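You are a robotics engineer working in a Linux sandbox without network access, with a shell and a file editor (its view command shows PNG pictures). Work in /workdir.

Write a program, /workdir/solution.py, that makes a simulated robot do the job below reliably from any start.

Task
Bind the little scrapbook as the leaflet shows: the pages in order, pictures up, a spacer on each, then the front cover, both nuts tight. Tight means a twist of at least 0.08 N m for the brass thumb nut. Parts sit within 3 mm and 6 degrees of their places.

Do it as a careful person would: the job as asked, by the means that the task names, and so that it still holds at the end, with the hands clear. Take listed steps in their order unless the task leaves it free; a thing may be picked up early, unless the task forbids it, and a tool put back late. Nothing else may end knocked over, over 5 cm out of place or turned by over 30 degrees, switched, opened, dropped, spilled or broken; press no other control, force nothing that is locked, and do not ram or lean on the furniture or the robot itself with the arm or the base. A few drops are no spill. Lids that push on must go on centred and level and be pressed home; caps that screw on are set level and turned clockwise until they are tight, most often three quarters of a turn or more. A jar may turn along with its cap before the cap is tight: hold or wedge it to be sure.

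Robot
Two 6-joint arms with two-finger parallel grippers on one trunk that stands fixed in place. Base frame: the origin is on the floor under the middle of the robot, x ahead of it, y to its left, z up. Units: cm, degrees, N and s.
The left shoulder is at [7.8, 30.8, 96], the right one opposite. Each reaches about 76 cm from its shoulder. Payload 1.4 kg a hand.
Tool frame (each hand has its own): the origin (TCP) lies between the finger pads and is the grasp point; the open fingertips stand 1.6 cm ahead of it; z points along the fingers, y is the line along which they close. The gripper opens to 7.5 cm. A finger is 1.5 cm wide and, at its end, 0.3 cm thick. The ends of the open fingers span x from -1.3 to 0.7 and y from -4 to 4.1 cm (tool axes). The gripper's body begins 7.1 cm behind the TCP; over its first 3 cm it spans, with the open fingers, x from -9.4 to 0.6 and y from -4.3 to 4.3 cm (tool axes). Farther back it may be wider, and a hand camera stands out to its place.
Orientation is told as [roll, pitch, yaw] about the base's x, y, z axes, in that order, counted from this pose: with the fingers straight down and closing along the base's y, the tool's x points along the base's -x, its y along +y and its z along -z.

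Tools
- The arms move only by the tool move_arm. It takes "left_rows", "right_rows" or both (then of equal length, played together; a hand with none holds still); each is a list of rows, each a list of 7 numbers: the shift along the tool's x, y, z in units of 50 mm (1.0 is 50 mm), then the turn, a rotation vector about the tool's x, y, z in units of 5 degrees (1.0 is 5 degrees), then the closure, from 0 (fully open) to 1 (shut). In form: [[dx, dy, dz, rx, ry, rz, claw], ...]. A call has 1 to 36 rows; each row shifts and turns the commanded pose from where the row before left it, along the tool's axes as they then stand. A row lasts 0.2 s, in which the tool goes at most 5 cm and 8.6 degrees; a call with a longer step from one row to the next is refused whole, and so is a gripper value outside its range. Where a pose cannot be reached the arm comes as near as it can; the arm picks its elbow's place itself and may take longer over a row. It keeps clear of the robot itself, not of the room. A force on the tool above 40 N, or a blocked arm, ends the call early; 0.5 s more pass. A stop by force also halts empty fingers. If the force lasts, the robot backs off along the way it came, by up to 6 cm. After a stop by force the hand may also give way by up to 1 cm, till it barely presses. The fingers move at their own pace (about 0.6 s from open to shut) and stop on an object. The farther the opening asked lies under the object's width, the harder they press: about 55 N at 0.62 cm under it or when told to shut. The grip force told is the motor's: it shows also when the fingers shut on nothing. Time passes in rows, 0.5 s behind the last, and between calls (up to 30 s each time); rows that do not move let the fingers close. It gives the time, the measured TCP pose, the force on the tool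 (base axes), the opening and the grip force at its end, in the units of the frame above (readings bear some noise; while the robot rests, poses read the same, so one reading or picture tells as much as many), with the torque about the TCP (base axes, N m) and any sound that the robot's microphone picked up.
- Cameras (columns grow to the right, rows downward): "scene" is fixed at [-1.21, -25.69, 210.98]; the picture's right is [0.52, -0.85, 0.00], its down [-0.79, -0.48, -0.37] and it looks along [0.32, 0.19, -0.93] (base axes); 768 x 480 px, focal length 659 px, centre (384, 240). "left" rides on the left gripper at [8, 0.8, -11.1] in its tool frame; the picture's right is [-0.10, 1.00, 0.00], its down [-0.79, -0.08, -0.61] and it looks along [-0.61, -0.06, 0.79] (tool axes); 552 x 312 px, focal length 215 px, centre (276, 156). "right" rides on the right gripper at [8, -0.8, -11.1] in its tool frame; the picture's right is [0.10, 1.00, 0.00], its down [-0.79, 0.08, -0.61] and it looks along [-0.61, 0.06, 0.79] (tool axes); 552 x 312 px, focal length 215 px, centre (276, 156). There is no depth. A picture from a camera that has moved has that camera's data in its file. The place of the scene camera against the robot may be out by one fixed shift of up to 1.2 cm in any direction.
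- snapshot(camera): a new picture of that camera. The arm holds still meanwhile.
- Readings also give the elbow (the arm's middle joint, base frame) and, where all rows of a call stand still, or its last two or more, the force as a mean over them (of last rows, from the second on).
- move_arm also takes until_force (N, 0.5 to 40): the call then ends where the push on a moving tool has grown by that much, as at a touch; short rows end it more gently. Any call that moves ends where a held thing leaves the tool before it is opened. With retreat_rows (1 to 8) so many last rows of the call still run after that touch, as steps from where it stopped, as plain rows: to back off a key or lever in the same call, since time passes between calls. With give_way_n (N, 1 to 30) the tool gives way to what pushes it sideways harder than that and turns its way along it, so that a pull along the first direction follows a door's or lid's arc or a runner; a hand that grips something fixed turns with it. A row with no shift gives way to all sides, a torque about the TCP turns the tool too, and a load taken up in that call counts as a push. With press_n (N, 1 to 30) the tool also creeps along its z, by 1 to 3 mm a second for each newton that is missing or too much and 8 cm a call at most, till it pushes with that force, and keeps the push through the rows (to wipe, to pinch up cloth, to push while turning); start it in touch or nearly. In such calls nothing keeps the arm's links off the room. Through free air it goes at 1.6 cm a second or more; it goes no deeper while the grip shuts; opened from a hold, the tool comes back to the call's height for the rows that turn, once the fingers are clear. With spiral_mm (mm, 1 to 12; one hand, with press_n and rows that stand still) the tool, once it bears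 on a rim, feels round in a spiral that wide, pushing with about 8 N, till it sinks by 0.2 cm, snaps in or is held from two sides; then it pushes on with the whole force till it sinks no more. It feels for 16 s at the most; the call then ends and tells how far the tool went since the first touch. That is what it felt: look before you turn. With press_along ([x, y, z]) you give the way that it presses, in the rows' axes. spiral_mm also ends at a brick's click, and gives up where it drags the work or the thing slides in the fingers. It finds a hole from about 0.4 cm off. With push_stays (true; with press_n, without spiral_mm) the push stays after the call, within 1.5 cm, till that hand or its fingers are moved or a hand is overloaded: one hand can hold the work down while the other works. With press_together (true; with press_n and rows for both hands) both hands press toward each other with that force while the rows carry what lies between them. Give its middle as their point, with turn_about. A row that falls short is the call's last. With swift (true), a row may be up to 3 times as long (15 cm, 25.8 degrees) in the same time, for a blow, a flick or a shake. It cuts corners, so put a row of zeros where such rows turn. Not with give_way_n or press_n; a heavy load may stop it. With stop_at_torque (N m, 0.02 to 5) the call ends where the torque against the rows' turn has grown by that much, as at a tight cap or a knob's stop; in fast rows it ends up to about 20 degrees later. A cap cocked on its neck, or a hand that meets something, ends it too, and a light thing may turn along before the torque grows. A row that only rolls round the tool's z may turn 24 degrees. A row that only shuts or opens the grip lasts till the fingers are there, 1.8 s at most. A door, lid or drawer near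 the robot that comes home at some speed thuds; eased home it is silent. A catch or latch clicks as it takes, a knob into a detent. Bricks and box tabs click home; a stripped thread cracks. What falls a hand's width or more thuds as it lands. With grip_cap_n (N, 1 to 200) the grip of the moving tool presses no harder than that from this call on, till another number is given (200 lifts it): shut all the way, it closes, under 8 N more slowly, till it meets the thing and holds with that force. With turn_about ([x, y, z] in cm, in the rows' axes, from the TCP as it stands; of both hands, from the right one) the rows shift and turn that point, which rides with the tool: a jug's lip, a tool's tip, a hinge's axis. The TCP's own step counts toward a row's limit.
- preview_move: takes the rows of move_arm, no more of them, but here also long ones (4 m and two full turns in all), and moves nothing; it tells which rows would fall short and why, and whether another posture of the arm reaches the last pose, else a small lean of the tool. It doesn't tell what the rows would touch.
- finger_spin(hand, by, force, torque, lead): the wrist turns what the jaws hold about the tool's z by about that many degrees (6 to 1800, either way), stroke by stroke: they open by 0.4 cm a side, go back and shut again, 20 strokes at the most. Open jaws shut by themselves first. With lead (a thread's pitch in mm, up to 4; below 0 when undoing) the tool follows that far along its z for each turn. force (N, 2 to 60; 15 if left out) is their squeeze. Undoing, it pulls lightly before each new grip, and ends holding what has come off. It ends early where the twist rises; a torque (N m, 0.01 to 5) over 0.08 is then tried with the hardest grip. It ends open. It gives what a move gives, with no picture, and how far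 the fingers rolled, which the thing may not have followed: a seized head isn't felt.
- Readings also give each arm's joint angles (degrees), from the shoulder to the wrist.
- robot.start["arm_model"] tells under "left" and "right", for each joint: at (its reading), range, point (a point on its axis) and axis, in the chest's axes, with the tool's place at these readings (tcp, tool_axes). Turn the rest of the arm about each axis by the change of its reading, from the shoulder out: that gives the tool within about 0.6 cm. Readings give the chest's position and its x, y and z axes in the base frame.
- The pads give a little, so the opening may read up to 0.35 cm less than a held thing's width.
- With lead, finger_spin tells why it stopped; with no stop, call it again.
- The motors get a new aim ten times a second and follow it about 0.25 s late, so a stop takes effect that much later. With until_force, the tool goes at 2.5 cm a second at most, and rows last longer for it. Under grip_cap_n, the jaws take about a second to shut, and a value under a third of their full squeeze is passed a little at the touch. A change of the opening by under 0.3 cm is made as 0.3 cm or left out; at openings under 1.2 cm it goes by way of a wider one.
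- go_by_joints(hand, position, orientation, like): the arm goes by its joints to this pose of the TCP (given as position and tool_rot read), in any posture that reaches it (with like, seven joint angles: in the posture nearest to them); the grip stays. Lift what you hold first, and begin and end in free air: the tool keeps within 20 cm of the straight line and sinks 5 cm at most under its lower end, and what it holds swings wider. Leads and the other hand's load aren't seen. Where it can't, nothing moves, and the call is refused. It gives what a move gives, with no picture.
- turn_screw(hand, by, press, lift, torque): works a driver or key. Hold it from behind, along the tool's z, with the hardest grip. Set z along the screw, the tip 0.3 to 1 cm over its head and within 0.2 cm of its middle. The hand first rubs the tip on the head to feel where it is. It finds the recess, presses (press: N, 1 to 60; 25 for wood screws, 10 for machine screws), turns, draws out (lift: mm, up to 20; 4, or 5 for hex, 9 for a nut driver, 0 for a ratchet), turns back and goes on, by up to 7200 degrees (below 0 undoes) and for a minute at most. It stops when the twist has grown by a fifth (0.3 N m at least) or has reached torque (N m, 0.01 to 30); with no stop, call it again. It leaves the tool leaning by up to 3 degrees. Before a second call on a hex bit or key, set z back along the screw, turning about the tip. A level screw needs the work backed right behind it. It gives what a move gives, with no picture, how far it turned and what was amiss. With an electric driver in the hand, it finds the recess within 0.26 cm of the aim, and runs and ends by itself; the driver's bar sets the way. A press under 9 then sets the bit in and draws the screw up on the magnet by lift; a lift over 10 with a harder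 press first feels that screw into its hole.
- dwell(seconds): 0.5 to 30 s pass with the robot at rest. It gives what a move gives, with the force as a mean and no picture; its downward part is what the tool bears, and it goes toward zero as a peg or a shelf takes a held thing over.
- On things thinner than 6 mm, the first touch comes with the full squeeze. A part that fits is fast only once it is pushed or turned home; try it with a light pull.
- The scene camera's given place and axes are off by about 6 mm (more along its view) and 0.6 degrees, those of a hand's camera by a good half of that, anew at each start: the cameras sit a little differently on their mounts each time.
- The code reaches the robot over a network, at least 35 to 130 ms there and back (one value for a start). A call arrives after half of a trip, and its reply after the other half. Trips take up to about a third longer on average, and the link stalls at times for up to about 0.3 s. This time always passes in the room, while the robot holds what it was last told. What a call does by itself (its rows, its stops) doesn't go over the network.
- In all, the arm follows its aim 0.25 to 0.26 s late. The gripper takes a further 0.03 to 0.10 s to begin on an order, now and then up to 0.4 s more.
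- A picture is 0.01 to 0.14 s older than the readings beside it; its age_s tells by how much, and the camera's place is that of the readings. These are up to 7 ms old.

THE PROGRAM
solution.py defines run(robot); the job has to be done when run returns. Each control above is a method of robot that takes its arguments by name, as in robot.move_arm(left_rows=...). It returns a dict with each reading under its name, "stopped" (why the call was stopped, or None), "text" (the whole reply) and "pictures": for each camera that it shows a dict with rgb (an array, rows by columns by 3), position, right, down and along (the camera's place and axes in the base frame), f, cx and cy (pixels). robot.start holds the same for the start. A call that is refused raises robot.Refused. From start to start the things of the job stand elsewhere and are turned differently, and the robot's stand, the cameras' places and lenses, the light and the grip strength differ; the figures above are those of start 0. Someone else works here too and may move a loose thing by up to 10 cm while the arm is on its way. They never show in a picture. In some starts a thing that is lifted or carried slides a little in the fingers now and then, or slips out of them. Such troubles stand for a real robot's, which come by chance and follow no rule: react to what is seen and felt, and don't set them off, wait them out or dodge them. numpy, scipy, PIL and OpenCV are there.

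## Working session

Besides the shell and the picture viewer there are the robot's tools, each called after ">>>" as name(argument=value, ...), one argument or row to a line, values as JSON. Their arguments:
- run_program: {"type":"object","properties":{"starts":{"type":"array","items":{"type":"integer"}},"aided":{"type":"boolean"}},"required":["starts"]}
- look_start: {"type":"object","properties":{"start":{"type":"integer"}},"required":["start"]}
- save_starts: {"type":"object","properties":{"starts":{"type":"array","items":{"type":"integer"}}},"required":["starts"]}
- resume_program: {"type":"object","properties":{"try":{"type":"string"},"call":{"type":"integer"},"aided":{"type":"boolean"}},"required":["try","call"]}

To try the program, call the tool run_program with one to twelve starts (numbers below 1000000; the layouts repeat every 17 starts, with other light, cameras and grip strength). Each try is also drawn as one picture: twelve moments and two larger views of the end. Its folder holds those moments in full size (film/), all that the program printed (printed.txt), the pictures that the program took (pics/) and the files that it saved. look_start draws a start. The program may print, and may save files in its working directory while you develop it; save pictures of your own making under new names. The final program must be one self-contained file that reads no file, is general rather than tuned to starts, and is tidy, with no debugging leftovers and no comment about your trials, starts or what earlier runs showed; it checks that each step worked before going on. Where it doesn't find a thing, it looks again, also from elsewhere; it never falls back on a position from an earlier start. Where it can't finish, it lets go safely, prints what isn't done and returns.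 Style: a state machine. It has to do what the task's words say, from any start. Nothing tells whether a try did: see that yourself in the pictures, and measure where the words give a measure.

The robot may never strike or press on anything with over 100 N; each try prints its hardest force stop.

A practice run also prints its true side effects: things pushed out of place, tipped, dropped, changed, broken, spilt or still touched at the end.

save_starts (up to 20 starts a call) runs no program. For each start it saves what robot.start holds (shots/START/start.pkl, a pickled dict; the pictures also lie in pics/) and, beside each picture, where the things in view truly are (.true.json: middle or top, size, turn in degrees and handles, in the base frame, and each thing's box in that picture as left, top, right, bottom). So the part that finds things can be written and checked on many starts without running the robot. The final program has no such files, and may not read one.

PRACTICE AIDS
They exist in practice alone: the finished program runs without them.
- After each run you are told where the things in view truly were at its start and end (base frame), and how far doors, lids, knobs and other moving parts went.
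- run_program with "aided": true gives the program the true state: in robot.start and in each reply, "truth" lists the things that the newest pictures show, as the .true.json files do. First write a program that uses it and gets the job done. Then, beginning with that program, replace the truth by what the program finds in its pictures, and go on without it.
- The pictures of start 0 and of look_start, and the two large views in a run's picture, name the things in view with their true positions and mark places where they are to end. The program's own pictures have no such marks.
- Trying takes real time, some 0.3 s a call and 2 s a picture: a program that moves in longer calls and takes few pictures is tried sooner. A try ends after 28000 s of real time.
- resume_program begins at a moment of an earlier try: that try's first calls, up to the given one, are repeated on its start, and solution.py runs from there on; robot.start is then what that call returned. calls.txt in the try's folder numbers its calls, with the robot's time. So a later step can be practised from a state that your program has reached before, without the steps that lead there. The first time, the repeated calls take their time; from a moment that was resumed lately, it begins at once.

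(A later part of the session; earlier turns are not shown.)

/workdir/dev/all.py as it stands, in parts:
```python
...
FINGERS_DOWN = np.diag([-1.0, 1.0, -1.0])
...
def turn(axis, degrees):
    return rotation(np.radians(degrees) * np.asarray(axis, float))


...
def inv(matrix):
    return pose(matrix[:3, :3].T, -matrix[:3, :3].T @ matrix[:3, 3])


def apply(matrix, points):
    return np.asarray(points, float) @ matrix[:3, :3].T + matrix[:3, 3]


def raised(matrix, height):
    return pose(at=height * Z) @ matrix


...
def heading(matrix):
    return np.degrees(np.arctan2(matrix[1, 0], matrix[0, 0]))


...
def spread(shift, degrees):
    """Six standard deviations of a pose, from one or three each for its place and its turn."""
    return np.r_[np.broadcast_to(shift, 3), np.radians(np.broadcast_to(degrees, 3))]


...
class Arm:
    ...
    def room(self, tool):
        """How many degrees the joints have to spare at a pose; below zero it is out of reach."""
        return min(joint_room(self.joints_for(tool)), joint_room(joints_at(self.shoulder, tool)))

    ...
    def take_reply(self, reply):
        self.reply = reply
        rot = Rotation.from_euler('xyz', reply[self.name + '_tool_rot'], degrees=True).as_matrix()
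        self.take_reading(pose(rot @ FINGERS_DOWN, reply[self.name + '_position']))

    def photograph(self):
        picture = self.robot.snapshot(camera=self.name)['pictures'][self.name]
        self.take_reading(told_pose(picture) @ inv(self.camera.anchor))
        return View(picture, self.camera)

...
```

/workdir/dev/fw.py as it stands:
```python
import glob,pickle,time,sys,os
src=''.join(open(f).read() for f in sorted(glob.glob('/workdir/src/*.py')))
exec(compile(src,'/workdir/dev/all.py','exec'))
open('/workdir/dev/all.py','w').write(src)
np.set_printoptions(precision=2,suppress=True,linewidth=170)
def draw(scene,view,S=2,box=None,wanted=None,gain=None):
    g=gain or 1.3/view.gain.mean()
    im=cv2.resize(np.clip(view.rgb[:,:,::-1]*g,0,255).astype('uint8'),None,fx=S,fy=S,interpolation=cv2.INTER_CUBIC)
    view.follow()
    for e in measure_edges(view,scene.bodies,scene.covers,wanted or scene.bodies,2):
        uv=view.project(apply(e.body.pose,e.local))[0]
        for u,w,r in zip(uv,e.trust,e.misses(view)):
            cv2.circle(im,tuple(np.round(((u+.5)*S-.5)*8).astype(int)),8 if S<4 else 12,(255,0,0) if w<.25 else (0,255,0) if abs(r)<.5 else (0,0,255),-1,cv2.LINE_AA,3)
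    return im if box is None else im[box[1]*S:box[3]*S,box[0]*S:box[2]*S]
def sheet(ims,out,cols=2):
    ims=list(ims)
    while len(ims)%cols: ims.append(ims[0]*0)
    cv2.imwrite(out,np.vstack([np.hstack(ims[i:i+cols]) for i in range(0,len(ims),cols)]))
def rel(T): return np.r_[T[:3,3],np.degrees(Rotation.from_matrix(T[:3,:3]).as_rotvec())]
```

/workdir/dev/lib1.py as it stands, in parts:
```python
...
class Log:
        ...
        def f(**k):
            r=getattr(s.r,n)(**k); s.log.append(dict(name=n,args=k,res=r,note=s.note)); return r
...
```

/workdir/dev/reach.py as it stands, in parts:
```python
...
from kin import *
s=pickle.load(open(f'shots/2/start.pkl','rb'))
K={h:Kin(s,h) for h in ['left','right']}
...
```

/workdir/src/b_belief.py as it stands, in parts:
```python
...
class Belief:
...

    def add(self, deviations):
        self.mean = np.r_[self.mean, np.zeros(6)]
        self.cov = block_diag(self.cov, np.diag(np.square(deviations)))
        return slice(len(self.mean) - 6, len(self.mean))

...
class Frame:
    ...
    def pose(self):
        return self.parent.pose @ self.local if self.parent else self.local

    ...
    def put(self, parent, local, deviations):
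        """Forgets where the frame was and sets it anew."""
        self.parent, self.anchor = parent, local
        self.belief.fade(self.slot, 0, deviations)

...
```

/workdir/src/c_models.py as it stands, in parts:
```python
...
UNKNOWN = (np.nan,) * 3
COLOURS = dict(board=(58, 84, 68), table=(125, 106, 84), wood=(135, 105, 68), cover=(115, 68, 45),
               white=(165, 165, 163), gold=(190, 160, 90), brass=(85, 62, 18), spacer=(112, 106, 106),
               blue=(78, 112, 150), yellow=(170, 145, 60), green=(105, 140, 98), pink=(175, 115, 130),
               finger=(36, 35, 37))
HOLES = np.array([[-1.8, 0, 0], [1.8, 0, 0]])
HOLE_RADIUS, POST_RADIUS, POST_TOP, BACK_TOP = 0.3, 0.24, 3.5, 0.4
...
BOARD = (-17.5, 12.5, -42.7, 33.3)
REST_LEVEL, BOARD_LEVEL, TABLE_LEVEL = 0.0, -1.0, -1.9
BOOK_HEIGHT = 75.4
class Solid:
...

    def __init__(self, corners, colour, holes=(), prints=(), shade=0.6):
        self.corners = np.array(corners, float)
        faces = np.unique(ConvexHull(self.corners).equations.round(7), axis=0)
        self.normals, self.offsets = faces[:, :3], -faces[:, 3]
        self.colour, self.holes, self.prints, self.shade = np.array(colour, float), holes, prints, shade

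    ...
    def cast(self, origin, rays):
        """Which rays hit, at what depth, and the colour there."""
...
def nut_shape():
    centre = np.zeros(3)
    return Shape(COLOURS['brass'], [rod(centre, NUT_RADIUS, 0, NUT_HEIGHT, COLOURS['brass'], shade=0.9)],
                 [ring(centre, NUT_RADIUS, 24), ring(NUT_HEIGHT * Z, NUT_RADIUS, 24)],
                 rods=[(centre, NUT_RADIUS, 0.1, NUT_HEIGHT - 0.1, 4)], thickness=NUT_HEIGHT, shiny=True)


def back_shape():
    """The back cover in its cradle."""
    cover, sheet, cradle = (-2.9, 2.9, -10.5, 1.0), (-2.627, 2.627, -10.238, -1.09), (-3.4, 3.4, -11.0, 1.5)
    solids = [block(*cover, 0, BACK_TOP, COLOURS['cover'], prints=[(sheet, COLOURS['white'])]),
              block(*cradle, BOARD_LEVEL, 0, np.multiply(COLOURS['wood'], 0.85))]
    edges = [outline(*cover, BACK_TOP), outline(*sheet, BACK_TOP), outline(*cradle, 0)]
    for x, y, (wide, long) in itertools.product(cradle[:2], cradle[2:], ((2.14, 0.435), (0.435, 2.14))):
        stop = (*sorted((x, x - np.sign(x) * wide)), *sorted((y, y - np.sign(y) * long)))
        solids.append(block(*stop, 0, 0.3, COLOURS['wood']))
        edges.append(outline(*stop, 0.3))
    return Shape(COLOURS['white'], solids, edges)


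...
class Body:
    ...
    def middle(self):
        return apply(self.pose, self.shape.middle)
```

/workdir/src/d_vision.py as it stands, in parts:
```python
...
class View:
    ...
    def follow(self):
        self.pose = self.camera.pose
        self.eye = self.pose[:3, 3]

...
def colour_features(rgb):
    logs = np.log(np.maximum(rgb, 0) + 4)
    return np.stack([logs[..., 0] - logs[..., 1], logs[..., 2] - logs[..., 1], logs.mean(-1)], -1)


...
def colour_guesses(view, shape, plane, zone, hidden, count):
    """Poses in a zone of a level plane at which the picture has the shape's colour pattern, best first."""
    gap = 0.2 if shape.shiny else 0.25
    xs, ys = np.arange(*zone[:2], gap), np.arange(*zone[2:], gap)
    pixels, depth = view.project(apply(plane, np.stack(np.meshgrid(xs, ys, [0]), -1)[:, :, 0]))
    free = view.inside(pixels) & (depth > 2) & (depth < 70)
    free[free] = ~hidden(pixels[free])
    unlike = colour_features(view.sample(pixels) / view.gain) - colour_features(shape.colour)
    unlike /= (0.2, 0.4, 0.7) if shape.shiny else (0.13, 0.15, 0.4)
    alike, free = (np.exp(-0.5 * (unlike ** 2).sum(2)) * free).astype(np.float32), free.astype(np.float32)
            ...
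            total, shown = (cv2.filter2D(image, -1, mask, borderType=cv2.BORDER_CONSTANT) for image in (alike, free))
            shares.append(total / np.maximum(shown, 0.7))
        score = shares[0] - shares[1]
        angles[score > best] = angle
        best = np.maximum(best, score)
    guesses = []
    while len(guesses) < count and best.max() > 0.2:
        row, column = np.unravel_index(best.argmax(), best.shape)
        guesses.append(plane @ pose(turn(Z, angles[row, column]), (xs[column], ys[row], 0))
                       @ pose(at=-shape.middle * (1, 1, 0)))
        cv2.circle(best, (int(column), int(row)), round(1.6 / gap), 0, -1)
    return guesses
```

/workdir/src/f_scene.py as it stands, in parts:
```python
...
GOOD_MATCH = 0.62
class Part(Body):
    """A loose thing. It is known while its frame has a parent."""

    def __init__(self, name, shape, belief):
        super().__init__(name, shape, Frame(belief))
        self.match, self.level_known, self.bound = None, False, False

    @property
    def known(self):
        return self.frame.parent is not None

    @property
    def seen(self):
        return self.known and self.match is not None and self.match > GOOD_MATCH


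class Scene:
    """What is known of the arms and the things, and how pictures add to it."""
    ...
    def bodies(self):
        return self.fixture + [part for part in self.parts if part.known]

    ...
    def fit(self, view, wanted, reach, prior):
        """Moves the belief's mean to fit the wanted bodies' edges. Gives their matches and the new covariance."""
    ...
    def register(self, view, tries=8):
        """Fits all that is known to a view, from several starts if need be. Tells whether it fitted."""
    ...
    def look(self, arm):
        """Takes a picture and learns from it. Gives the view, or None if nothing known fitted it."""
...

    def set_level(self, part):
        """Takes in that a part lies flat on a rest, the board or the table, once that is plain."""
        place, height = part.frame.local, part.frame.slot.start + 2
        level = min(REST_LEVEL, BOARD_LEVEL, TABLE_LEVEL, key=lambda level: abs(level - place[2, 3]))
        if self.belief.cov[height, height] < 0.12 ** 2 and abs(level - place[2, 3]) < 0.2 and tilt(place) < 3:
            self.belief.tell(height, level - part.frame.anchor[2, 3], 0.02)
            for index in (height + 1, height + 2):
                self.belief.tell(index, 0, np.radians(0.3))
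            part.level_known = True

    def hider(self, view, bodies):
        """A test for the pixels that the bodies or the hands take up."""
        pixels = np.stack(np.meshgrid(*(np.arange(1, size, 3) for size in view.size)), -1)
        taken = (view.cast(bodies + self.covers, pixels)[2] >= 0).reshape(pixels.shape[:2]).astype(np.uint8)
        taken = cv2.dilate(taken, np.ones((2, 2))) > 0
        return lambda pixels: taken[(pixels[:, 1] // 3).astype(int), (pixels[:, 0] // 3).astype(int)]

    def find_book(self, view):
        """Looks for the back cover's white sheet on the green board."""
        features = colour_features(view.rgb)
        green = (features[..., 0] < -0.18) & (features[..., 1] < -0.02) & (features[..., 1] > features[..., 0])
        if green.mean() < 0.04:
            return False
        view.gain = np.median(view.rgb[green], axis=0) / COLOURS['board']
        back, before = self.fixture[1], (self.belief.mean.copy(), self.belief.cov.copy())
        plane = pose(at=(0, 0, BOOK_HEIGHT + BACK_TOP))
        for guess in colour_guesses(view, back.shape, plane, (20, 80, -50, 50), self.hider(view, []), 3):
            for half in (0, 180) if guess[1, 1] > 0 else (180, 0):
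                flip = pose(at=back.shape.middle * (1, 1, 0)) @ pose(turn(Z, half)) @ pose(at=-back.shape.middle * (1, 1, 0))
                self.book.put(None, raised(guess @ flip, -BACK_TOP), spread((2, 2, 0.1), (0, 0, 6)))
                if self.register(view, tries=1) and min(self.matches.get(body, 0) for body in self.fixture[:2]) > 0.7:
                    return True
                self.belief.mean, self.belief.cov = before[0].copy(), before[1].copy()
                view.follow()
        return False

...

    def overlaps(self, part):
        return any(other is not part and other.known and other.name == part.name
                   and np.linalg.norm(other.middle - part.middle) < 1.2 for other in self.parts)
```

```bash
cd /workdir; python - <<'E'
import re
s=open('src/c_models.py').read()
s=s.replace("board=(58, 84, 68)","board=(68, 85, 71)").replace("cover=(115, 68, 45)","cover=(108, 65, 43)")
open('src/c_models.py','w').write(s)
s=open('src/d_vision.py').read()
s=s.replace('''    """Poses in a zone of a level plane at which the picture has the shape's colour pattern, best first."""''','''    """Places in a zone of a level plane at which the picture has the shape's colour pattern, best first.

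    Each is given as the poses that it may mean: a long shape may lie either way round.
    """''')
s=s.replace('''        guesses.append(plane @ pose(turn(Z, angles[row, column]), (xs[column], ys[row], 0))
                       @ pose(at=-shape.middle * (1, 1, 0)))
''','''        guesses.append([plane @ pose(turn(Z, angles[row, column] + half), (xs[column], ys[row], 0))
                        @ pose(at=-shape.middle * (1, 1, 0)) for half in ((0, 180) if shape.middle[1] < -1 else (0,))])
''')
open('src/d_vision.py','w').write(s)
s=open('src/f_scene.py').read()
a=s.index("        back, before = self.fixture[1]");b=s.index("    def overlaps")
s=s[:a]+'''        before = self.belief.state
        plane = pose(at=(0, 0, BOOK_HEIGHT + BACK_TOP))
        for guess in sum(colour_guesses(view, self.fixture[1].shape, plane, (20, 80, -50, 50), self.hider(view, []), 3), []):
            self.book.put(None, raised(guess, -BACK_TOP), spread((2, 2, 0.1), (0, 0, 6)))
            if self.register(view, tries=1) and min(self.matches.get(body, 0) for body in self.fixture[:2]) > 0.7:
                return True
            self.belief.state = before
        return False

    def search(self, view, name):
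        """Looks in a view for the parts of a name whose place is not known."""
        missing = [part for part in self.parts if part.name == name and not part.known]
        if not missing:
            return
        shape = missing[0].shape
        rise = 0.6 * shape.high[2]
        plane = raised(self.book.pose, rise + (BOARD_LEVEL if shape.shiny else REST_LEVEL - 0.2))
        zone, hidden = np.add(BOARD, (-12, 2, -14, 14)), self.hider(view, self.bodies[1:])
        for guesses in colour_guesses(view, shape, plane, zone, hidden, len(missing) + 2):
            if missing and self.try_places(view, missing[0], [raised(inv(self.book.pose) @ guess, -rise) for guess in guesses]):
                missing.pop(0)

    def try_places(self, view, part, places):
        """Fits a part from each of some places on the board and keeps the best, if it is good."""
        before, results = self.belief.state, []
        for place in places:
            part.frame.put(self.book, place, spread((0.8, 0.8, 0.6), (1, 1, 0) if part.shape.shiny else (4, 4, 8)))
            matches, cov = self.fit(view, [part], 5, self.belief.mean.copy())
            results.append((matches.get(part, 0) * (not self.overlaps(part)), place, (self.belief.mean, cov)))
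            self.belief.state = before
        part.match, part.frame.anchor, state = max(results, key=lambda result: result[0])
        part.level_known = False
        if part.match > GOOD_MATCH + 0.08:
            self.belief.state = state
        else:
            part.frame.parent = None
        view.follow()
        return part.known

'''+s[b:]
open('src/f_scene.py','w').write(s)
s=open('src/b_belief.py').read()
s=s.replace('''    def add(self, deviations):''','''    @property
    def state(self):
        return self.mean.copy(), self.cov.copy()

    @state.setter
    def state(self, state):
        self.mean, self.cov = (array.copy() for array in state)

    def add(self, deviations):''')
open('src/b_belief.py','w').write(s)
E
cat >> dev/fw.py <<'E'
def palette(scene,view,acc):
    pix=np.stack(np.meshgrid(*(np.arange(s) for s in view.size)),-1)
    B=scene.bodies+scene.covers
    d,c,o=view.cast(B,pix);c=np.nan_to_num(c,nan=-1).reshape(*pix.shape[:2],3);o=o.reshape(pix.shape[:2])
    key=o*1e7+c@[1,256,65536.]/100
    for k in np.unique(key):
        m=cv2.erode((key==k).astype('uint8'),np.ones((3,3)))>0
        if m.sum()<12 or c[m][0][0]<0: continue
        acc.setdefault((B[o[m][0]].name,tuple(c[m][0].round().astype(int).tolist())),[]).append(np.median(view.rgb[m],0)/view.gain)
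def show_palette(acc):
    for k,v in sorted(acc.items()):
        v=np.array(v);f=colour_features(v);print(k,len(v),np.median(v,0).round(),'sd',f.std(0),'range',np.exp(f[:,2].min()-np.median(f[:,2])).round(2),np.exp(f[:,2].max()-np.median(f[:,2])).round(2))
E
cat > dev/t9.py <<'E'
exec(open('/workdir/dev/fw.py').read())
log=pickle.load(open('runs/005_start12/log.pkl','rb'))
class R: start=log[0]['res']
sc=Scene(R);ims=[];found=False;acc={}
for rnd in (0,1):
  k=0
  for i,e in enumerate(log[1:]):
    if 'left_position' in e['res']:
        for a in sc.arms: a.take_reply(e['res'])
        continue
    for c,p in e['res']['pictures'].items():
        if c=='scene': continue
        a=sc.arms[c=='right'];R.snapshot=lambda camera:e['res'];t=time.time();k+=1
        if not found:
            if k<7: continue
            v=a.photograph();found=sc.find_book(v);print('book',found,rel(sc.book.pose))
            if not found: continue
        else: v=sc.look(a)
        if v is None: print(k,'no fit');continue
        m={b.name:round(float(x),2) for b,x in sc.matches.items()}
        for n in dict.fromkeys(p.name for p in sc.parts): sc.search(v,n)
        if rnd: print(k,m);palette(sc,v,acc)
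for p in sc.parts: print(p.name,p.known,rel(p.frame.local),p.level_known)
show_palette(acc)
E
python dev/t9.py
```

```text
book True [38.34 10.01 75.39  0.    0.    1.29]
14 no fit
1 {'board': 1.0, 'blue page': 1.0, 'green page': 1.0}
2 {'board': 1.0, 'blue page': 1.0, 'green page': 1.0}
3 {'board': 1.0}
4 {'board': 1.0, 'yellow page': 1.0, 'green page': 1.0, 'pink page': 1.0}
5 {'board': 1.0, 'back': 0.99, 'posts': 0.76, 'blue page': 1.0, 'green page': 1.0}
6 {'board': 1.0, 'back': 0.97, 'posts': 0.71}
7 {'board': 1.0, 'back': 0.93, 'posts': 0.76, 'front cover': 0.76, 'spacer': 0.88}
8 {'board': 1.0, 'back': 0.91, 'posts': 0.96, 'front cover': 0.89, 'spacer': 0.09, 'nut': 1.0}
9 {'board': 1.0, 'back': 0.93, 'posts': 0.79, 'front cover': 0.96, 'spacer': 0.95, 'nut': 1.0}
10 {'board': 1.0, 'back': 0.96, 'posts': 0.85, 'front cover': 0.86, 'spacer': 0.0}
11 {'board': 1.0, 'back': 0.88, 'posts': 0.62, 'green page': 1.0, 'front cover': 1.0}
12 {'board': 1.0, 'back': 0.98, 'posts': 0.9, 'blue page': 1.0, 'green page': 1.0, 'front cover': 0.92}
13 {'board': 1.0, 'back': 0.95, 'posts': 0.96, 'blue page': 1.0, 'front cover': 0.95, 'spacer': 1.0}
14 {'board': 1.0, 'front cover': 0.98, 'spacer': 1.0}
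15 {'board': 1.0, 'front cover': 0.97, 'spacer': 0.0}
16 {'board': 1.0, 'back': 0.95, 'front cover': 0.97, 'spacer': 0.04}
17 {'board': 1.0, 'back': 0.97, 'front cover': 0.81, 'spacer': 1.0}
18 {'board': 1.0, 'front cover': 0.79, 'spacer': 0.03, 'nut': 1.0}
19 {'board': 1.0, 'back': 0.94, 'front cover': 0.97, 'spacer': 1.0, 'nut': 0.67}
20 {'board': 1.0, 'front cover': 0.53, 'spacer': 0.02, 'nut': 0.64}
21 {'board': 1.0, 'front cover': 0.65, 'spacer': 0.28}
22 {'board': 0.97, 'back': 0.96, 'posts': 0.75, 'green page': 1.0, 'front cover': 0.92, 'spacer': 0.0, 'nut': 0.81}
23 {'board': 1.0, 'back': 0.91, 'posts': 0.68, 'blue page': 0.97, 'yellow page': 0.8, 'green page': 1.0, 'pink page': 0.94}
blue page True [-7.48 15.    0.04 -0.06  0.31 -0.  ] True
yellow page True [ 1.7  29.48  0.03  0.08 -0.01 -0.01] True
green page True [ 1.7  14.99  0.03 -0.05  0.01  0.05] True
pink page True [-7.48 29.48  0.   -0.06  0.19  0.05] True
front cover True [  1.68 -16.49   0.04   0.15  -0.24   0.09] True
spacer True [  -8.01  -18.2     0.01   -0.08   -0.46 -179.94] True
spacer True [ -8.01 -23.7    0.    -0.14   0.1    0.03] True
spacer True [ -8.01 -29.2   -0.01  -0.39   0.11  -0.05] True
spacer True [ -9.98 -30.03  -0.28  -1.51  -1.14   1.56] False
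nut True [  1.71 -32.26  -1.13  -3.32  -1.68   0.01] True
nut True [  3.08 -40.32  -0.97  -0.65   5.93  -0.93] False
('back', (65, 39, 26)) 6 [63. 37. 17.] sd [0.09 0.14 0.23] range 0.69 1.22
('back', (69, 54, 35)) 12 [62. 50. 31.] sd [0.03 0.05 0.29] range 0.45 1.16
('back', (81, 63, 41)) 4 [85. 62. 36.] sd [0.02 0.04 0.15] range 0.82 1.23
('back', (108, 65, 43)) 12 [110.  68.  47.] sd [0.04 0.03 0.09] range 0.89 1.17
('back', (115, 89, 58)) 13 [123.  98.  68.] sd [0.02 0.02 0.08] range 0.89 1.18
('back', (135, 105, 68)) 13 [160. 132.  90.] sd [0.02 0.02 0.07] range 0.88 1.11
('back', (165, 165, 163)) 14 [179. 172. 164.] sd [0.01 0.   0.12] range 0.81 1.21
('blue page', (47, 67, 90)) 2 [51. 66. 77.] sd [0.05 0.04 0.07] range 0.93 1.07
('blue page', (78, 112, 150)) 6 [107. 137. 166.] sd [0.01 0.01 0.07] range 0.83 1.03
('blue page', (165, 165, 163)) 4 [211. 211. 210.] sd [0.02 0.01 0.1 ] range 0.79 1.03
('board', (68, 85, 71)) 23 [68. 85. 71.] sd [0.01 0.01 0.01] range 0.97 1.01
('board', (125, 106, 84)) 23 [128. 109.  88.] sd [0.06 0.1  0.3 ] range 0.44 1.36
('finger', (36, 35, 37)) 46 [36. 36. 32.] sd [0.05 0.04 0.09] range 0.85 1.33
('front cover', (65, 39, 26)) 9 [45. 25. 12.] sd [0.07 0.05 0.26] range 0.69 1.53
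('front cover', (108, 65, 43)) 16 [110.  66.  40.] sd [0.03 0.07 0.23] range 0.63 1.3
('green page', (63, 84, 59)) 3 [63. 76. 51.] sd [0.02 0.01 0.1 ] range 0.9 1.14
('green page', (105, 140, 98)) 10 [118. 147. 106.] sd [0.02 0.02 0.23] range 0.59 1.32
('green page', (165, 165, 163)) 5 [217. 215. 204.] sd [0.01 0.01 0.14] range 0.78 1.18
('nut', (76, 56, 16)) 6 [35. 37. 12.] sd [0.04 0.16 0.12] range 0.83 1.12
('nut', (85, 62, 18)) 6 [77. 60. 23.] sd [0.02 0.13 0.3 ] range 0.66 1.61
('pink page', (105, 69, 78)) 1 [107.  68.  71.] sd [0. 0. 0.] range 1.0 1.0
('pink page', (165, 165, 163)) 2 [189. 177. 174.] sd [0.01 0.   0.09] range 0.91 1.1
('pink page', (175, 115, 130)) 2 [165. 113. 120.] sd [0.   0.   0.09] range 0.91 1.09
('posts', (85, 62, 18)) 11 [92. 59. 19.] sd [0.08 0.16 0.15] range 0.86 1.36
('spacer', (67, 64, 64)) 8 [54. 56. 51.] sd [0.06 0.03 0.12] range 0.75 1.07
('spacer', (112, 106, 106)) 40 [98. 96. 92.] sd [0.09 0.05 0.18] range 0.62 1.32
('yellow page', (102, 87, 36)) 2 [99. 83. 29.] sd [0.01 0.1  0.04] range 0.96 1.05
('yellow page', (165, 165, 163)) 2 [186. 178. 166.] sd [0.01 0.   0.07] range 0.94 1.07
('yellow page', (170, 145, 60)) 4 [208. 180.  87.] sd [0.02 0.08 0.21] range 0.8 1.34
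```

```bash
cd /workdir; python - <<'E'
s=open('src/c_models.py').read()
a=s.index("COLOURS = dict");b=s.index("HOLES =")
s=s[:a]+'''COLOURS = dict(board=(68, 85, 71), table=(130, 110, 88), wood=(155, 127, 87), cradle=(123, 98, 68),
               cover=(110, 66, 42), white=(180, 174, 167), gold=(200, 168, 100), brass=(85, 60, 20),
               blue=(95, 122, 150), yellow=(190, 163, 78), green=(116, 145, 106), pink=(175, 120, 128),
               spacer=(108, 102, 98), finger=(36, 36, 33))
'''+s[b:]
s=s.replace("np.multiply(COLOURS['wood'], 0.85)","COLOURS['cradle']").replace("shade=0.6","shade=0.55").replace("shade=0.9","shade=0.6")
open('src/c_models.py','w').write(s)
E
cat > src/g_plan.py <<'E'
# ---------------------------------------------------------------- planning

PAD = np.array([(x, 0, z) for x in np.arange(-2.2, 0.71, 0.05) for z in np.arange(0, 1.69, 0.04)
                if z < 1.95 - x and z < 2.2 + 1.05 * x])
HAND = np.array([(x, side * y, z) for side in (-1, 1) for x, y, z in (
    (9.7, 2.2, -9.8), (11.2, 2.2, -11.8), (6.3, 2.2, -12.4), (-9.4, 5, -7.1), (-5, 5, -7.1), (0.8, 6, -7.1),
    (-4.4, 4.7, -2.4), (0.7, 4.7, -2.4), (-7, 4.7, -4.8), (-8.5, 4, -16), (0, 4, -16))])
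TRAVEL_HEIGHT = BOOK_HEIGHT + POST_TOP + 4.5


def hand_turn(side, lean):
    """Fingers down, turned by side about the upright, and leant so that the camera goes down."""
    return turn(Z, side) @ turn(Y, -lean) @ FINGERS_DOWN


def grip_pose(side, lean, tip_level, touch_level, along=0.0):
    """The tool in a part's axes, with the fingertips at one level and the pads' middle on the part at another."""
    rot = hand_turn(side, lean)
    pad = PAD @ rot.T
    lift = tip_level - pad[:, 2].min()
    middle = pad[np.abs(pad[:, 2] + lift - touch_level) < 0.1].mean(0)
    return pose(rot, (-middle[0], along - middle[1], lift))


def clearance(scene, tool):
    """How far the hand, without its fingertips, stays over what lies on the board and stands round it."""
    x, y, z = apply(inv(scene.book.pose) @ tool, HAND).T
    ground = np.where((np.abs(x) < 5) & (y > -12.5) & (y < 3), POST_TOP + 0.4, REST_LEVEL + 0.6)
    ground = np.where((x > BOARD[1] + 1.5) | (y > BOARD[3] + 11), 25, ground)
    return (z - ground).min()


def ease(scene, arm, tools):
    """The least joint room over some poses; below zero if one of them can't be taken."""
    if min(clearance(scene, tool) for tool in tools) < 0.3:
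        return -1
    return min(arm.room(tool) for tool in tools)


def strain(room):
    return np.inf if room < 3 else max(0, 12 - room) ** 2 / 12


def over_posts(height, pitch, roll):
    """A flat part's pose in the book's axes, its lower hole at a height, its far end raised by pitch."""
    return pose(turn(X, -pitch) @ turn(Y, roll), (0, 0, height + HOLES[1, 0] * abs(np.sin(np.radians(roll)))))


def plan_threading(scene, arm, hold, seat):
    """The cheapest way to carry a part, held as given, down the posts: cost, pitch, roll."""
    best = (np.inf, 0, 0)
    for pitch, roll in itertools.product((1, 4, 7), (0, -3, 3, -6, 6)):
        cost = (pitch / 4) ** 2 + (roll / 3) ** 2
        if cost < best[0]:
            tools = [scene.book.pose @ over_posts(height, pitch, roll) @ hold for height in (POST_TOP + 0.6, seat + 0.4)]
            best = min(best, (cost + strain(ease(scene, arm, tools)), pitch, roll))
    return best


def plan_flat_grip(scene, part, seat):
    """The arm and grip (the tool in the part's axes) with which a flat part is best taken to the posts."""
    best, long = (np.inf, None, None), part.shape.middle[1] < -1
    for arm, side, lean in itertools.product(scene.arms, (-90, 90), range(-28, 41, 4)):
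        grip = grip_pose(side, lean, -0.42, part.shape.thickness / 2)
        tool = part.pose @ grip
        cost = ((lean - 8) / 12) ** 2 + 6 * (long and side > 0) + strain(ease(scene, arm, [tool, raised(tool, 1.5)]))
        for half in (0,) if long else (0, 180):
            if cost < best[0]:
                total = cost + plan_threading(scene, arm, pose(turn(Z, half)) @ grip, seat)[0]
                best = min(best, (total, arm, grip), key=lambda plan: plan[0])
    return best[1:]


E
cat > dev/t11.py <<'E'
exec(open('/workdir/dev/fw.py').read())
class R: start=pickle.load(open('shots/2/start.pkl','rb'))
sc=Scene(R)
for bx,by in [(47,-15),(52,-5),(47,-5),(47,-10),(47,5),(52,-10),(37,5),(47,0)]:
    sc.book.put(None,pose(at=(bx+2.5,by+4.7,75.4)),np.zeros(6));out=f'{bx},{by}: ';t=time.time()
    for i,(x,y),seat in ((0,(-7.5,15),.4),(1,(1.7,29.5),.9),(2,(1.7,15),1.4),(3,(-7.5,29.5),1.9),(4,(1.7,-16.5),2.4),(5,(-8,-18.2),.6),(5,(-8,-34.7),2.1)):
        p=sc.parts[i];p.frame.put(sc.book,pose(at=(x,y,0)),np.zeros(6))
        arm,g=plan_flat_grip(sc,p,seat)
        if arm is None: out+=p.name[:3]+' NONE | ';continue
        side=round(heading(g@pose(FINGERS_DOWN)));lean=np.degrees(np.arcsin(g[2,0]))
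        c=min(plan_threading(sc,arm,pose(turn(Z,h))@g,seat) for h in ((0,180) if i==5 else (0,)))
        out+=f'{p.name[:3]} {arm.name[0]}{side:+d} l{-lean:.0f} p{c[1]} r{c[2]} c{c[0]:.0f}| '
    print(out,round(time.time()-t,1))
E
python dev/t11.py
```

```text
47,-15: blu r+90 l8 p1 r0 c0| yel NONE | gre l-90 l32 p1 r0 c1| pin r+90 l36 p1 r0 c0| fro r-90 l-0 p1 r0 c0| spa r-90 l8 p1 r0 c0| spa r-90 l8 p1 r0 c0|  0.4
52,-5: blu l-90 l20 p1 r-6 c4| yel l-90 l16 p4 r-6 c6| gre l-90 l24 p4 r-3 c2| pin l-90 l16 p4 r-6 c6| fro r-90 l-12 p1 r0 c4| spa r+90 l24 p1 r-6 c4| spa r-90 l28 p1 r-3 c1|  0.6
47,-5: blu l-90 l12 p1 r0 c0| yel l-90 l12 p1 r0 c0| gre l-90 l12 p1 r0 c0| pin l-90 l12 p1 r0 c0| fro r+90 l12 p1 r0 c0| spa r-90 l12 p1 r0 c0| spa r-90 l12 p1 r0 c0|  0.4
47,-10: blu l-90 l16 p1 r-6 c4| yel l-90 l16 p4 r-3 c2| gre l-90 l24 p1 r0 c0| pin l-90 l16 p4 r-3 c2| fro r-90 l-8 p1 r0 c2| spa r-90 l8 p1 r0 c0| spa r-90 l8 p1 r0 c0|  0.4
47,5: blu l-90 l8 p1 r0 c0| yel l-90 l8 p1 r0 c0| gre l-90 l8 p1 r0 c0| pin l-90 l8 p1 r0 c0| fro l-90 l32 p1 r0 c0| spa l-90 l12 p1 r0 c0| spa r+90 l32 p1 r-3 c1|  0.4
52,-10: blu l-90 l24 p7 r-6 c7| yel NONE | gre l-90 l32 p4 r-3 c2| pin NONE | fro r-90 l-4 p1 r0 c1| spa r-90 l16 p1 r-3 c1| spa r-90 l16 p1 r-3 c1|  0.6
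37,5: blu l-90 l8 p1 r0 c0| yel l-90 l8 p1 r0 c0| gre l-90 l8 p1 r0 c0| pin l-90 l8 p1 r0 c0| fro l-90 l8 p1 r0 c0| spa l-90 l8 p1 r0 c0| spa r-90 l12 p1 r0 c0|  0.2
47,0: blu l-90 l8 p1 r0 c0| yel l-90 l8 p1 r0 c0| gre l-90 l8 p1 r0 c0| pin l-90 l8 p1 r0 c0| fro r+90 l24 p1 r0 c0| spa l-90 l20 p1 r0 c0| spa r-90 l24 p1 r0 c0|  0.4
```

```bash
cd /workdir; python - <<'E'
import json,numpy as np
for s in range(17):
    T={}
    for c in ('scene','left','right'):
        d=json.load(open(f'shots/{s}/pics/000_{c}.true.json'))
        for t in (d if isinstance(d,list) else d.get('things',d)): T[(t['name'],tuple(t['centre']))]=t
    o=[t for t in T.values() if 'blue scrap' in t['name'] or 'green scrap' in t['name']]
    b=np.array(o[0]['centre'])-((-7.5,10.3,0) if 'blue' in o[0]['name'] else (1.7,10.3,0))
    print(s,b.round(1),[(t['name'][:12],(np.array(t['centre'])-b).round(1).tolist(),t['size'],t.get('yaw')) for t in T.values() if not any(k in t['name'] for k in ('scrapbook','spacer','folded'))])
E
```

```text
Traceback (most recent call last):
  File "<stdin>", line 9, in <module>
KeyError: 'size'
```

```bash
cd /workdir; head -c 500 shots/0/pics/000_scene.true.json; python - <<'E'
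import json,numpy as np
for s in range(17):
    T={}
    for c in ('scene','left','right'):
        d=json.load(open(f'shots/{s}/pics/000_{c}.true.json'))
        for t in (d if isinstance(d,list) else d.get('things',d)): T[(t['name'],tuple(t['centre']))]=t
    o=[t for t in T.values() if 'blue scrap' in t['name'] or 'green scrap' in t['name']]
    b=np.array(o[0]['centre'])-((-7.5,10.3,0) if 'blue' in o[0]['name'] else (1.7,10.3,0))
    print(s,b.round(1),[(t['name'][:6],(np.array(t['centre'])-b).round(1).tolist(),*([v for k,v in t.items() if 'size' in k or 'extent' in k] if 'nut' not in t['name'] else [])) for t in T.values() if not any(k in t['name'] for k in ('scrapbook','spacer','folded'))])
E
```

```text
{"time_s": 0.0, "things": [{"name": "blue scrapbook page", "centre": [42.0, 0.0, 75.7], "size": [11.2, 5.6, 0.5], "yaw": -90.0, "tilt": 0, "foot_top_z": [75.4, 75.9], "box": [359, 236, 416, 281]}, {"name": "grey spacer strip", "centre": [41.5, -28.5, 75.5], "size": [1.7, 5.6, 0.3], "yaw": -90.0, "tilt": 0, "foot_top_z": [75.4, 75.7], "box": [494, 313, 513, 339]}, {"name": "yellow scrapbook page", "centre": [51.2, 14.5, 75.7], "size": [11.2, 5.6, 0.5], "yaw": -90.0, "tilt": 0, "foot_top_z": [75.40 [ 49.5 -10.3  75.7] [('brass ', [-0.2, -30.5, -0.8]), ('brass ', [1.6, -35.5, -0.8]), ('orange', [11.6, 54.0, 1.6])]
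1 [54.5 -0.3 75.7] [('brass ', [3.6, -39.0, -0.8]), ('brass ', [2.6, -44.1, -1.7]), ('green ', [-2.5, -4.7, -1.1], [76.0, 30.0, 2.2])]
2 [49.5 -0.3 75.7] [('brass ', [1.7, -32.2, -0.8]), ('brass ', [1.7, -37.2, -0.8]), ('green ', [-2.5, -4.7, -1.1], [76.0, 30.0, 2.2])]
3 [49.5 -0.3 75.7] [('brass ', [0.5, -33.6, -0.8]), ('brass ', [2.2, -42.3, -0.8]), ('orange', [11.6, 54.0, 1.6])]
4 [49.5 -5.3 75.7] [('brass ', [1.0, -35.2, -0.8]), ('brass ', [1.0, -40.8, -0.8]), ('green ', [-2.5, -4.7, -1.1], [76.0, 30.0, 2.2])]
5 [49.5 -0.3 75.7] [('brass ', [1.7, -32.2, -0.8]), ('brass ', [1.1, -41.6, -0.8]), ('green ', [-2.5, -4.7, -1.1], [76.0, 30.0, 2.2])]
6 [49.5  9.7 75.7] [('brass ', [3.5, -35.6, -0.8]), ('brass ', [2.8, -42.3, -0.8]), ('green ', [-2.5, -4.7, -1.1], [76.0, 30.0, 2.2])]
7 [49.5  9.7 75.7] [('brass ', [0.6, -33.4, -0.8]), ('brass ', [0.9, -45.2, -1.7]), ('green ', [-2.5, -4.7, -1.1], [76.0, 30.0, 2.2])]
8 [54.5 -5.3 75.7] [('brass ', [1.7, -32.2, -0.8]), ('brass ', [-0.4, -43.8, -1.7]), ('green ', [-2.5, -4.7, -1.1], [76.0, 30.0, 2.2])]
9 [49.5 -0.3 75.7] [('brass ', [0.3, -34.5, -0.8]), ('brass ', [0.0, -38.8, -0.8]), ('green ', [-2.5, -4.7, -1.1], [76.0, 30.0, 2.2])]
10 [54.5 -0.3 75.7] [('brass ', [1.7, -32.2, -0.8]), ('brass ', [2.6, -40.6, -0.8]), ('green ', [-2.5, -4.7, -1.1], [76.0, 30.0, 2.2])]
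11 [54.5 -5.3 75.7] [('brass ', [1.7, -32.2, -0.8]), ('brass ', [0.1, -38.3, -0.8]), ('orange', [11.6, 54.0, 1.6])]
12 [39.5  9.7 75.7] [('brass ', [1.7, -32.2, -0.8]), ('brass ', [3.2, -40.4, -0.8]), ('green ', [-2.5, -4.7, -1.1], [76.0, 30.0, 2.2])]
13 [54.5 -5.3 75.7] [('brass ', [1.7, -32.2, -0.8]), ('brass ', [2.5, -40.9, -0.8]), ('green ', [-2.5, -4.7, -1.1], [76.0, 30.0, 2.2])]
14 [49.5 -5.3 75.7] [('brass ', [-0.2, -30.6, -0.8]), ('brass ', [0.0, -40.6, -0.8]), ('green ', [-2.5, -4.7, -1.1], [76.0, 30.0, 2.2]), ('orange', [11.6, 54.0, 1.6])]
15 [54.5 -5.3 75.7] [('brass ', [1.7, -32.2, -0.8]), ('brass ', [1.7, -37.2, -0.8]), ('green ', [-2.5, -4.7, -1.1], [76.0, 30.0, 2.2])]
16 [49.5  4.7 75.7] [('brass ', [1.7, -32.2, -0.8]), ('brass ', [1.7, -37.2, -0.8]), ('green ', [-2.5, -4.7, -1.1], [76.0, 30.0, 2.2])]
```

```bash
cd /workdir; sed -i 's/BOARD\[3\] + 11)/BOARD[3] + 13)/' src/g_plan.py; python - <<'E'
s=open('src/f_scene.py').read()
s=s.replace('''    def set_level(self, part):''','''    def find_fingers(self, arm, view):
        """Learns from the open fingers' outline how the camera sits on the hand."""
        before = self.belief.state
        matches, cov = self.fit(view, arm.fingers + [self.fixture[0]], 6, before[0])
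        if min(matches.get(finger, 0) for finger in arm.fingers) > GOOD_MATCH:
            self.belief.cov = cov
            return True
        self.belief.state = before
        view.follow()
        return False

    def set_level(self, part):''')
open('src/f_scene.py','w').write(s)
E
cat > dev/t12.py <<'E'
exec(open('/workdir/dev/fw.py').read())
ims=[]
for run in ('005_start12','007_start19','007_start2'):
  log=pickle.load(open(f'runs/{run}/log.pkl','rb'))
  class R: start=log[0]['res']
  sc=Scene(R);found=False;k=0;n={'left':0,'right':0}
  for i,e in enumerate(log[1:]):
    if 'left_position' in e['res']:
        for a in sc.arms: a.take_reply(e['res'])
        continue
    for c,p in e['res']['pictures'].items():
        if c=='scene' or n[c]>=5: continue
        a=sc.arms[c=='right'];R.snapshot=lambda camera:e['res'];t=time.time();k+=1
        if not found:
            v=a.photograph();found=sc.find_book(v)
            if not found: continue
        else: v=sc.look(a)
        if v is None: print(k,'no fit');continue
        ok=sc.find_fingers(a,v);n[c]+=1
        m=sc.belief.mean[a.camera.slot];print(run,k,c,ok,m[:3],np.degrees(m[3:]))
        if n[c]==3: ims.append(draw(sc,v,5,(190,115,360,200),wanted=a.fingers,gain=2))
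sheet(ims,'v/a.png',2)
E
python dev/t12.py
```

```text
005_start12 5 left True [-0.12 -0.01 -0.04] [-0.03 -0.21  0.02]
005_start12 6 left True [-0.1  -0.01 -0.03] [-0.06 -0.36  0.05]
005_start12 7 left False [-0.1  -0.01 -0.02] [-0.05 -0.37  0.05]
005_start12 8 left True [-0.08  0.   -0.01] [-0.02 -0.45  0.08]
005_start12 9 left True [-0.06  0.01  0.02] [-0.   -0.56  0.11]
005_start12 10 right True [0.21 0.06 0.05] [-0.    0.01 -0.13]
005_start12 11 right True [0.24 0.06 0.07] [ 0.04 -0.15 -0.15]
005_start12 12 right True [0.23 0.04 0.07] [-0.01 -0.12 -0.18]
005_start12 13 right True [0.24 0.04 0.08] [-0.03 -0.18 -0.19]
005_start12 14 right True [0.27 0.04 0.1 ] [-0.01 -0.3  -0.19]
007_start19 36 right True [-0.25 -0.03  0.24] [ 0.11 -0.17 -0.04]
007_start19 37 right True [-0.23 -0.03  0.27] [ 0.15 -0.31 -0.06]
007_start19 38 right True [-0.21 -0.02  0.3 ] [ 0.19 -0.45 -0.05]
007_start19 39 right True [-0.18 -0.01  0.31] [ 0.21 -0.57 -0.05]
007_start19 40 right True [-0.17 -0.01  0.33] [ 0.21 -0.66 -0.07]
```

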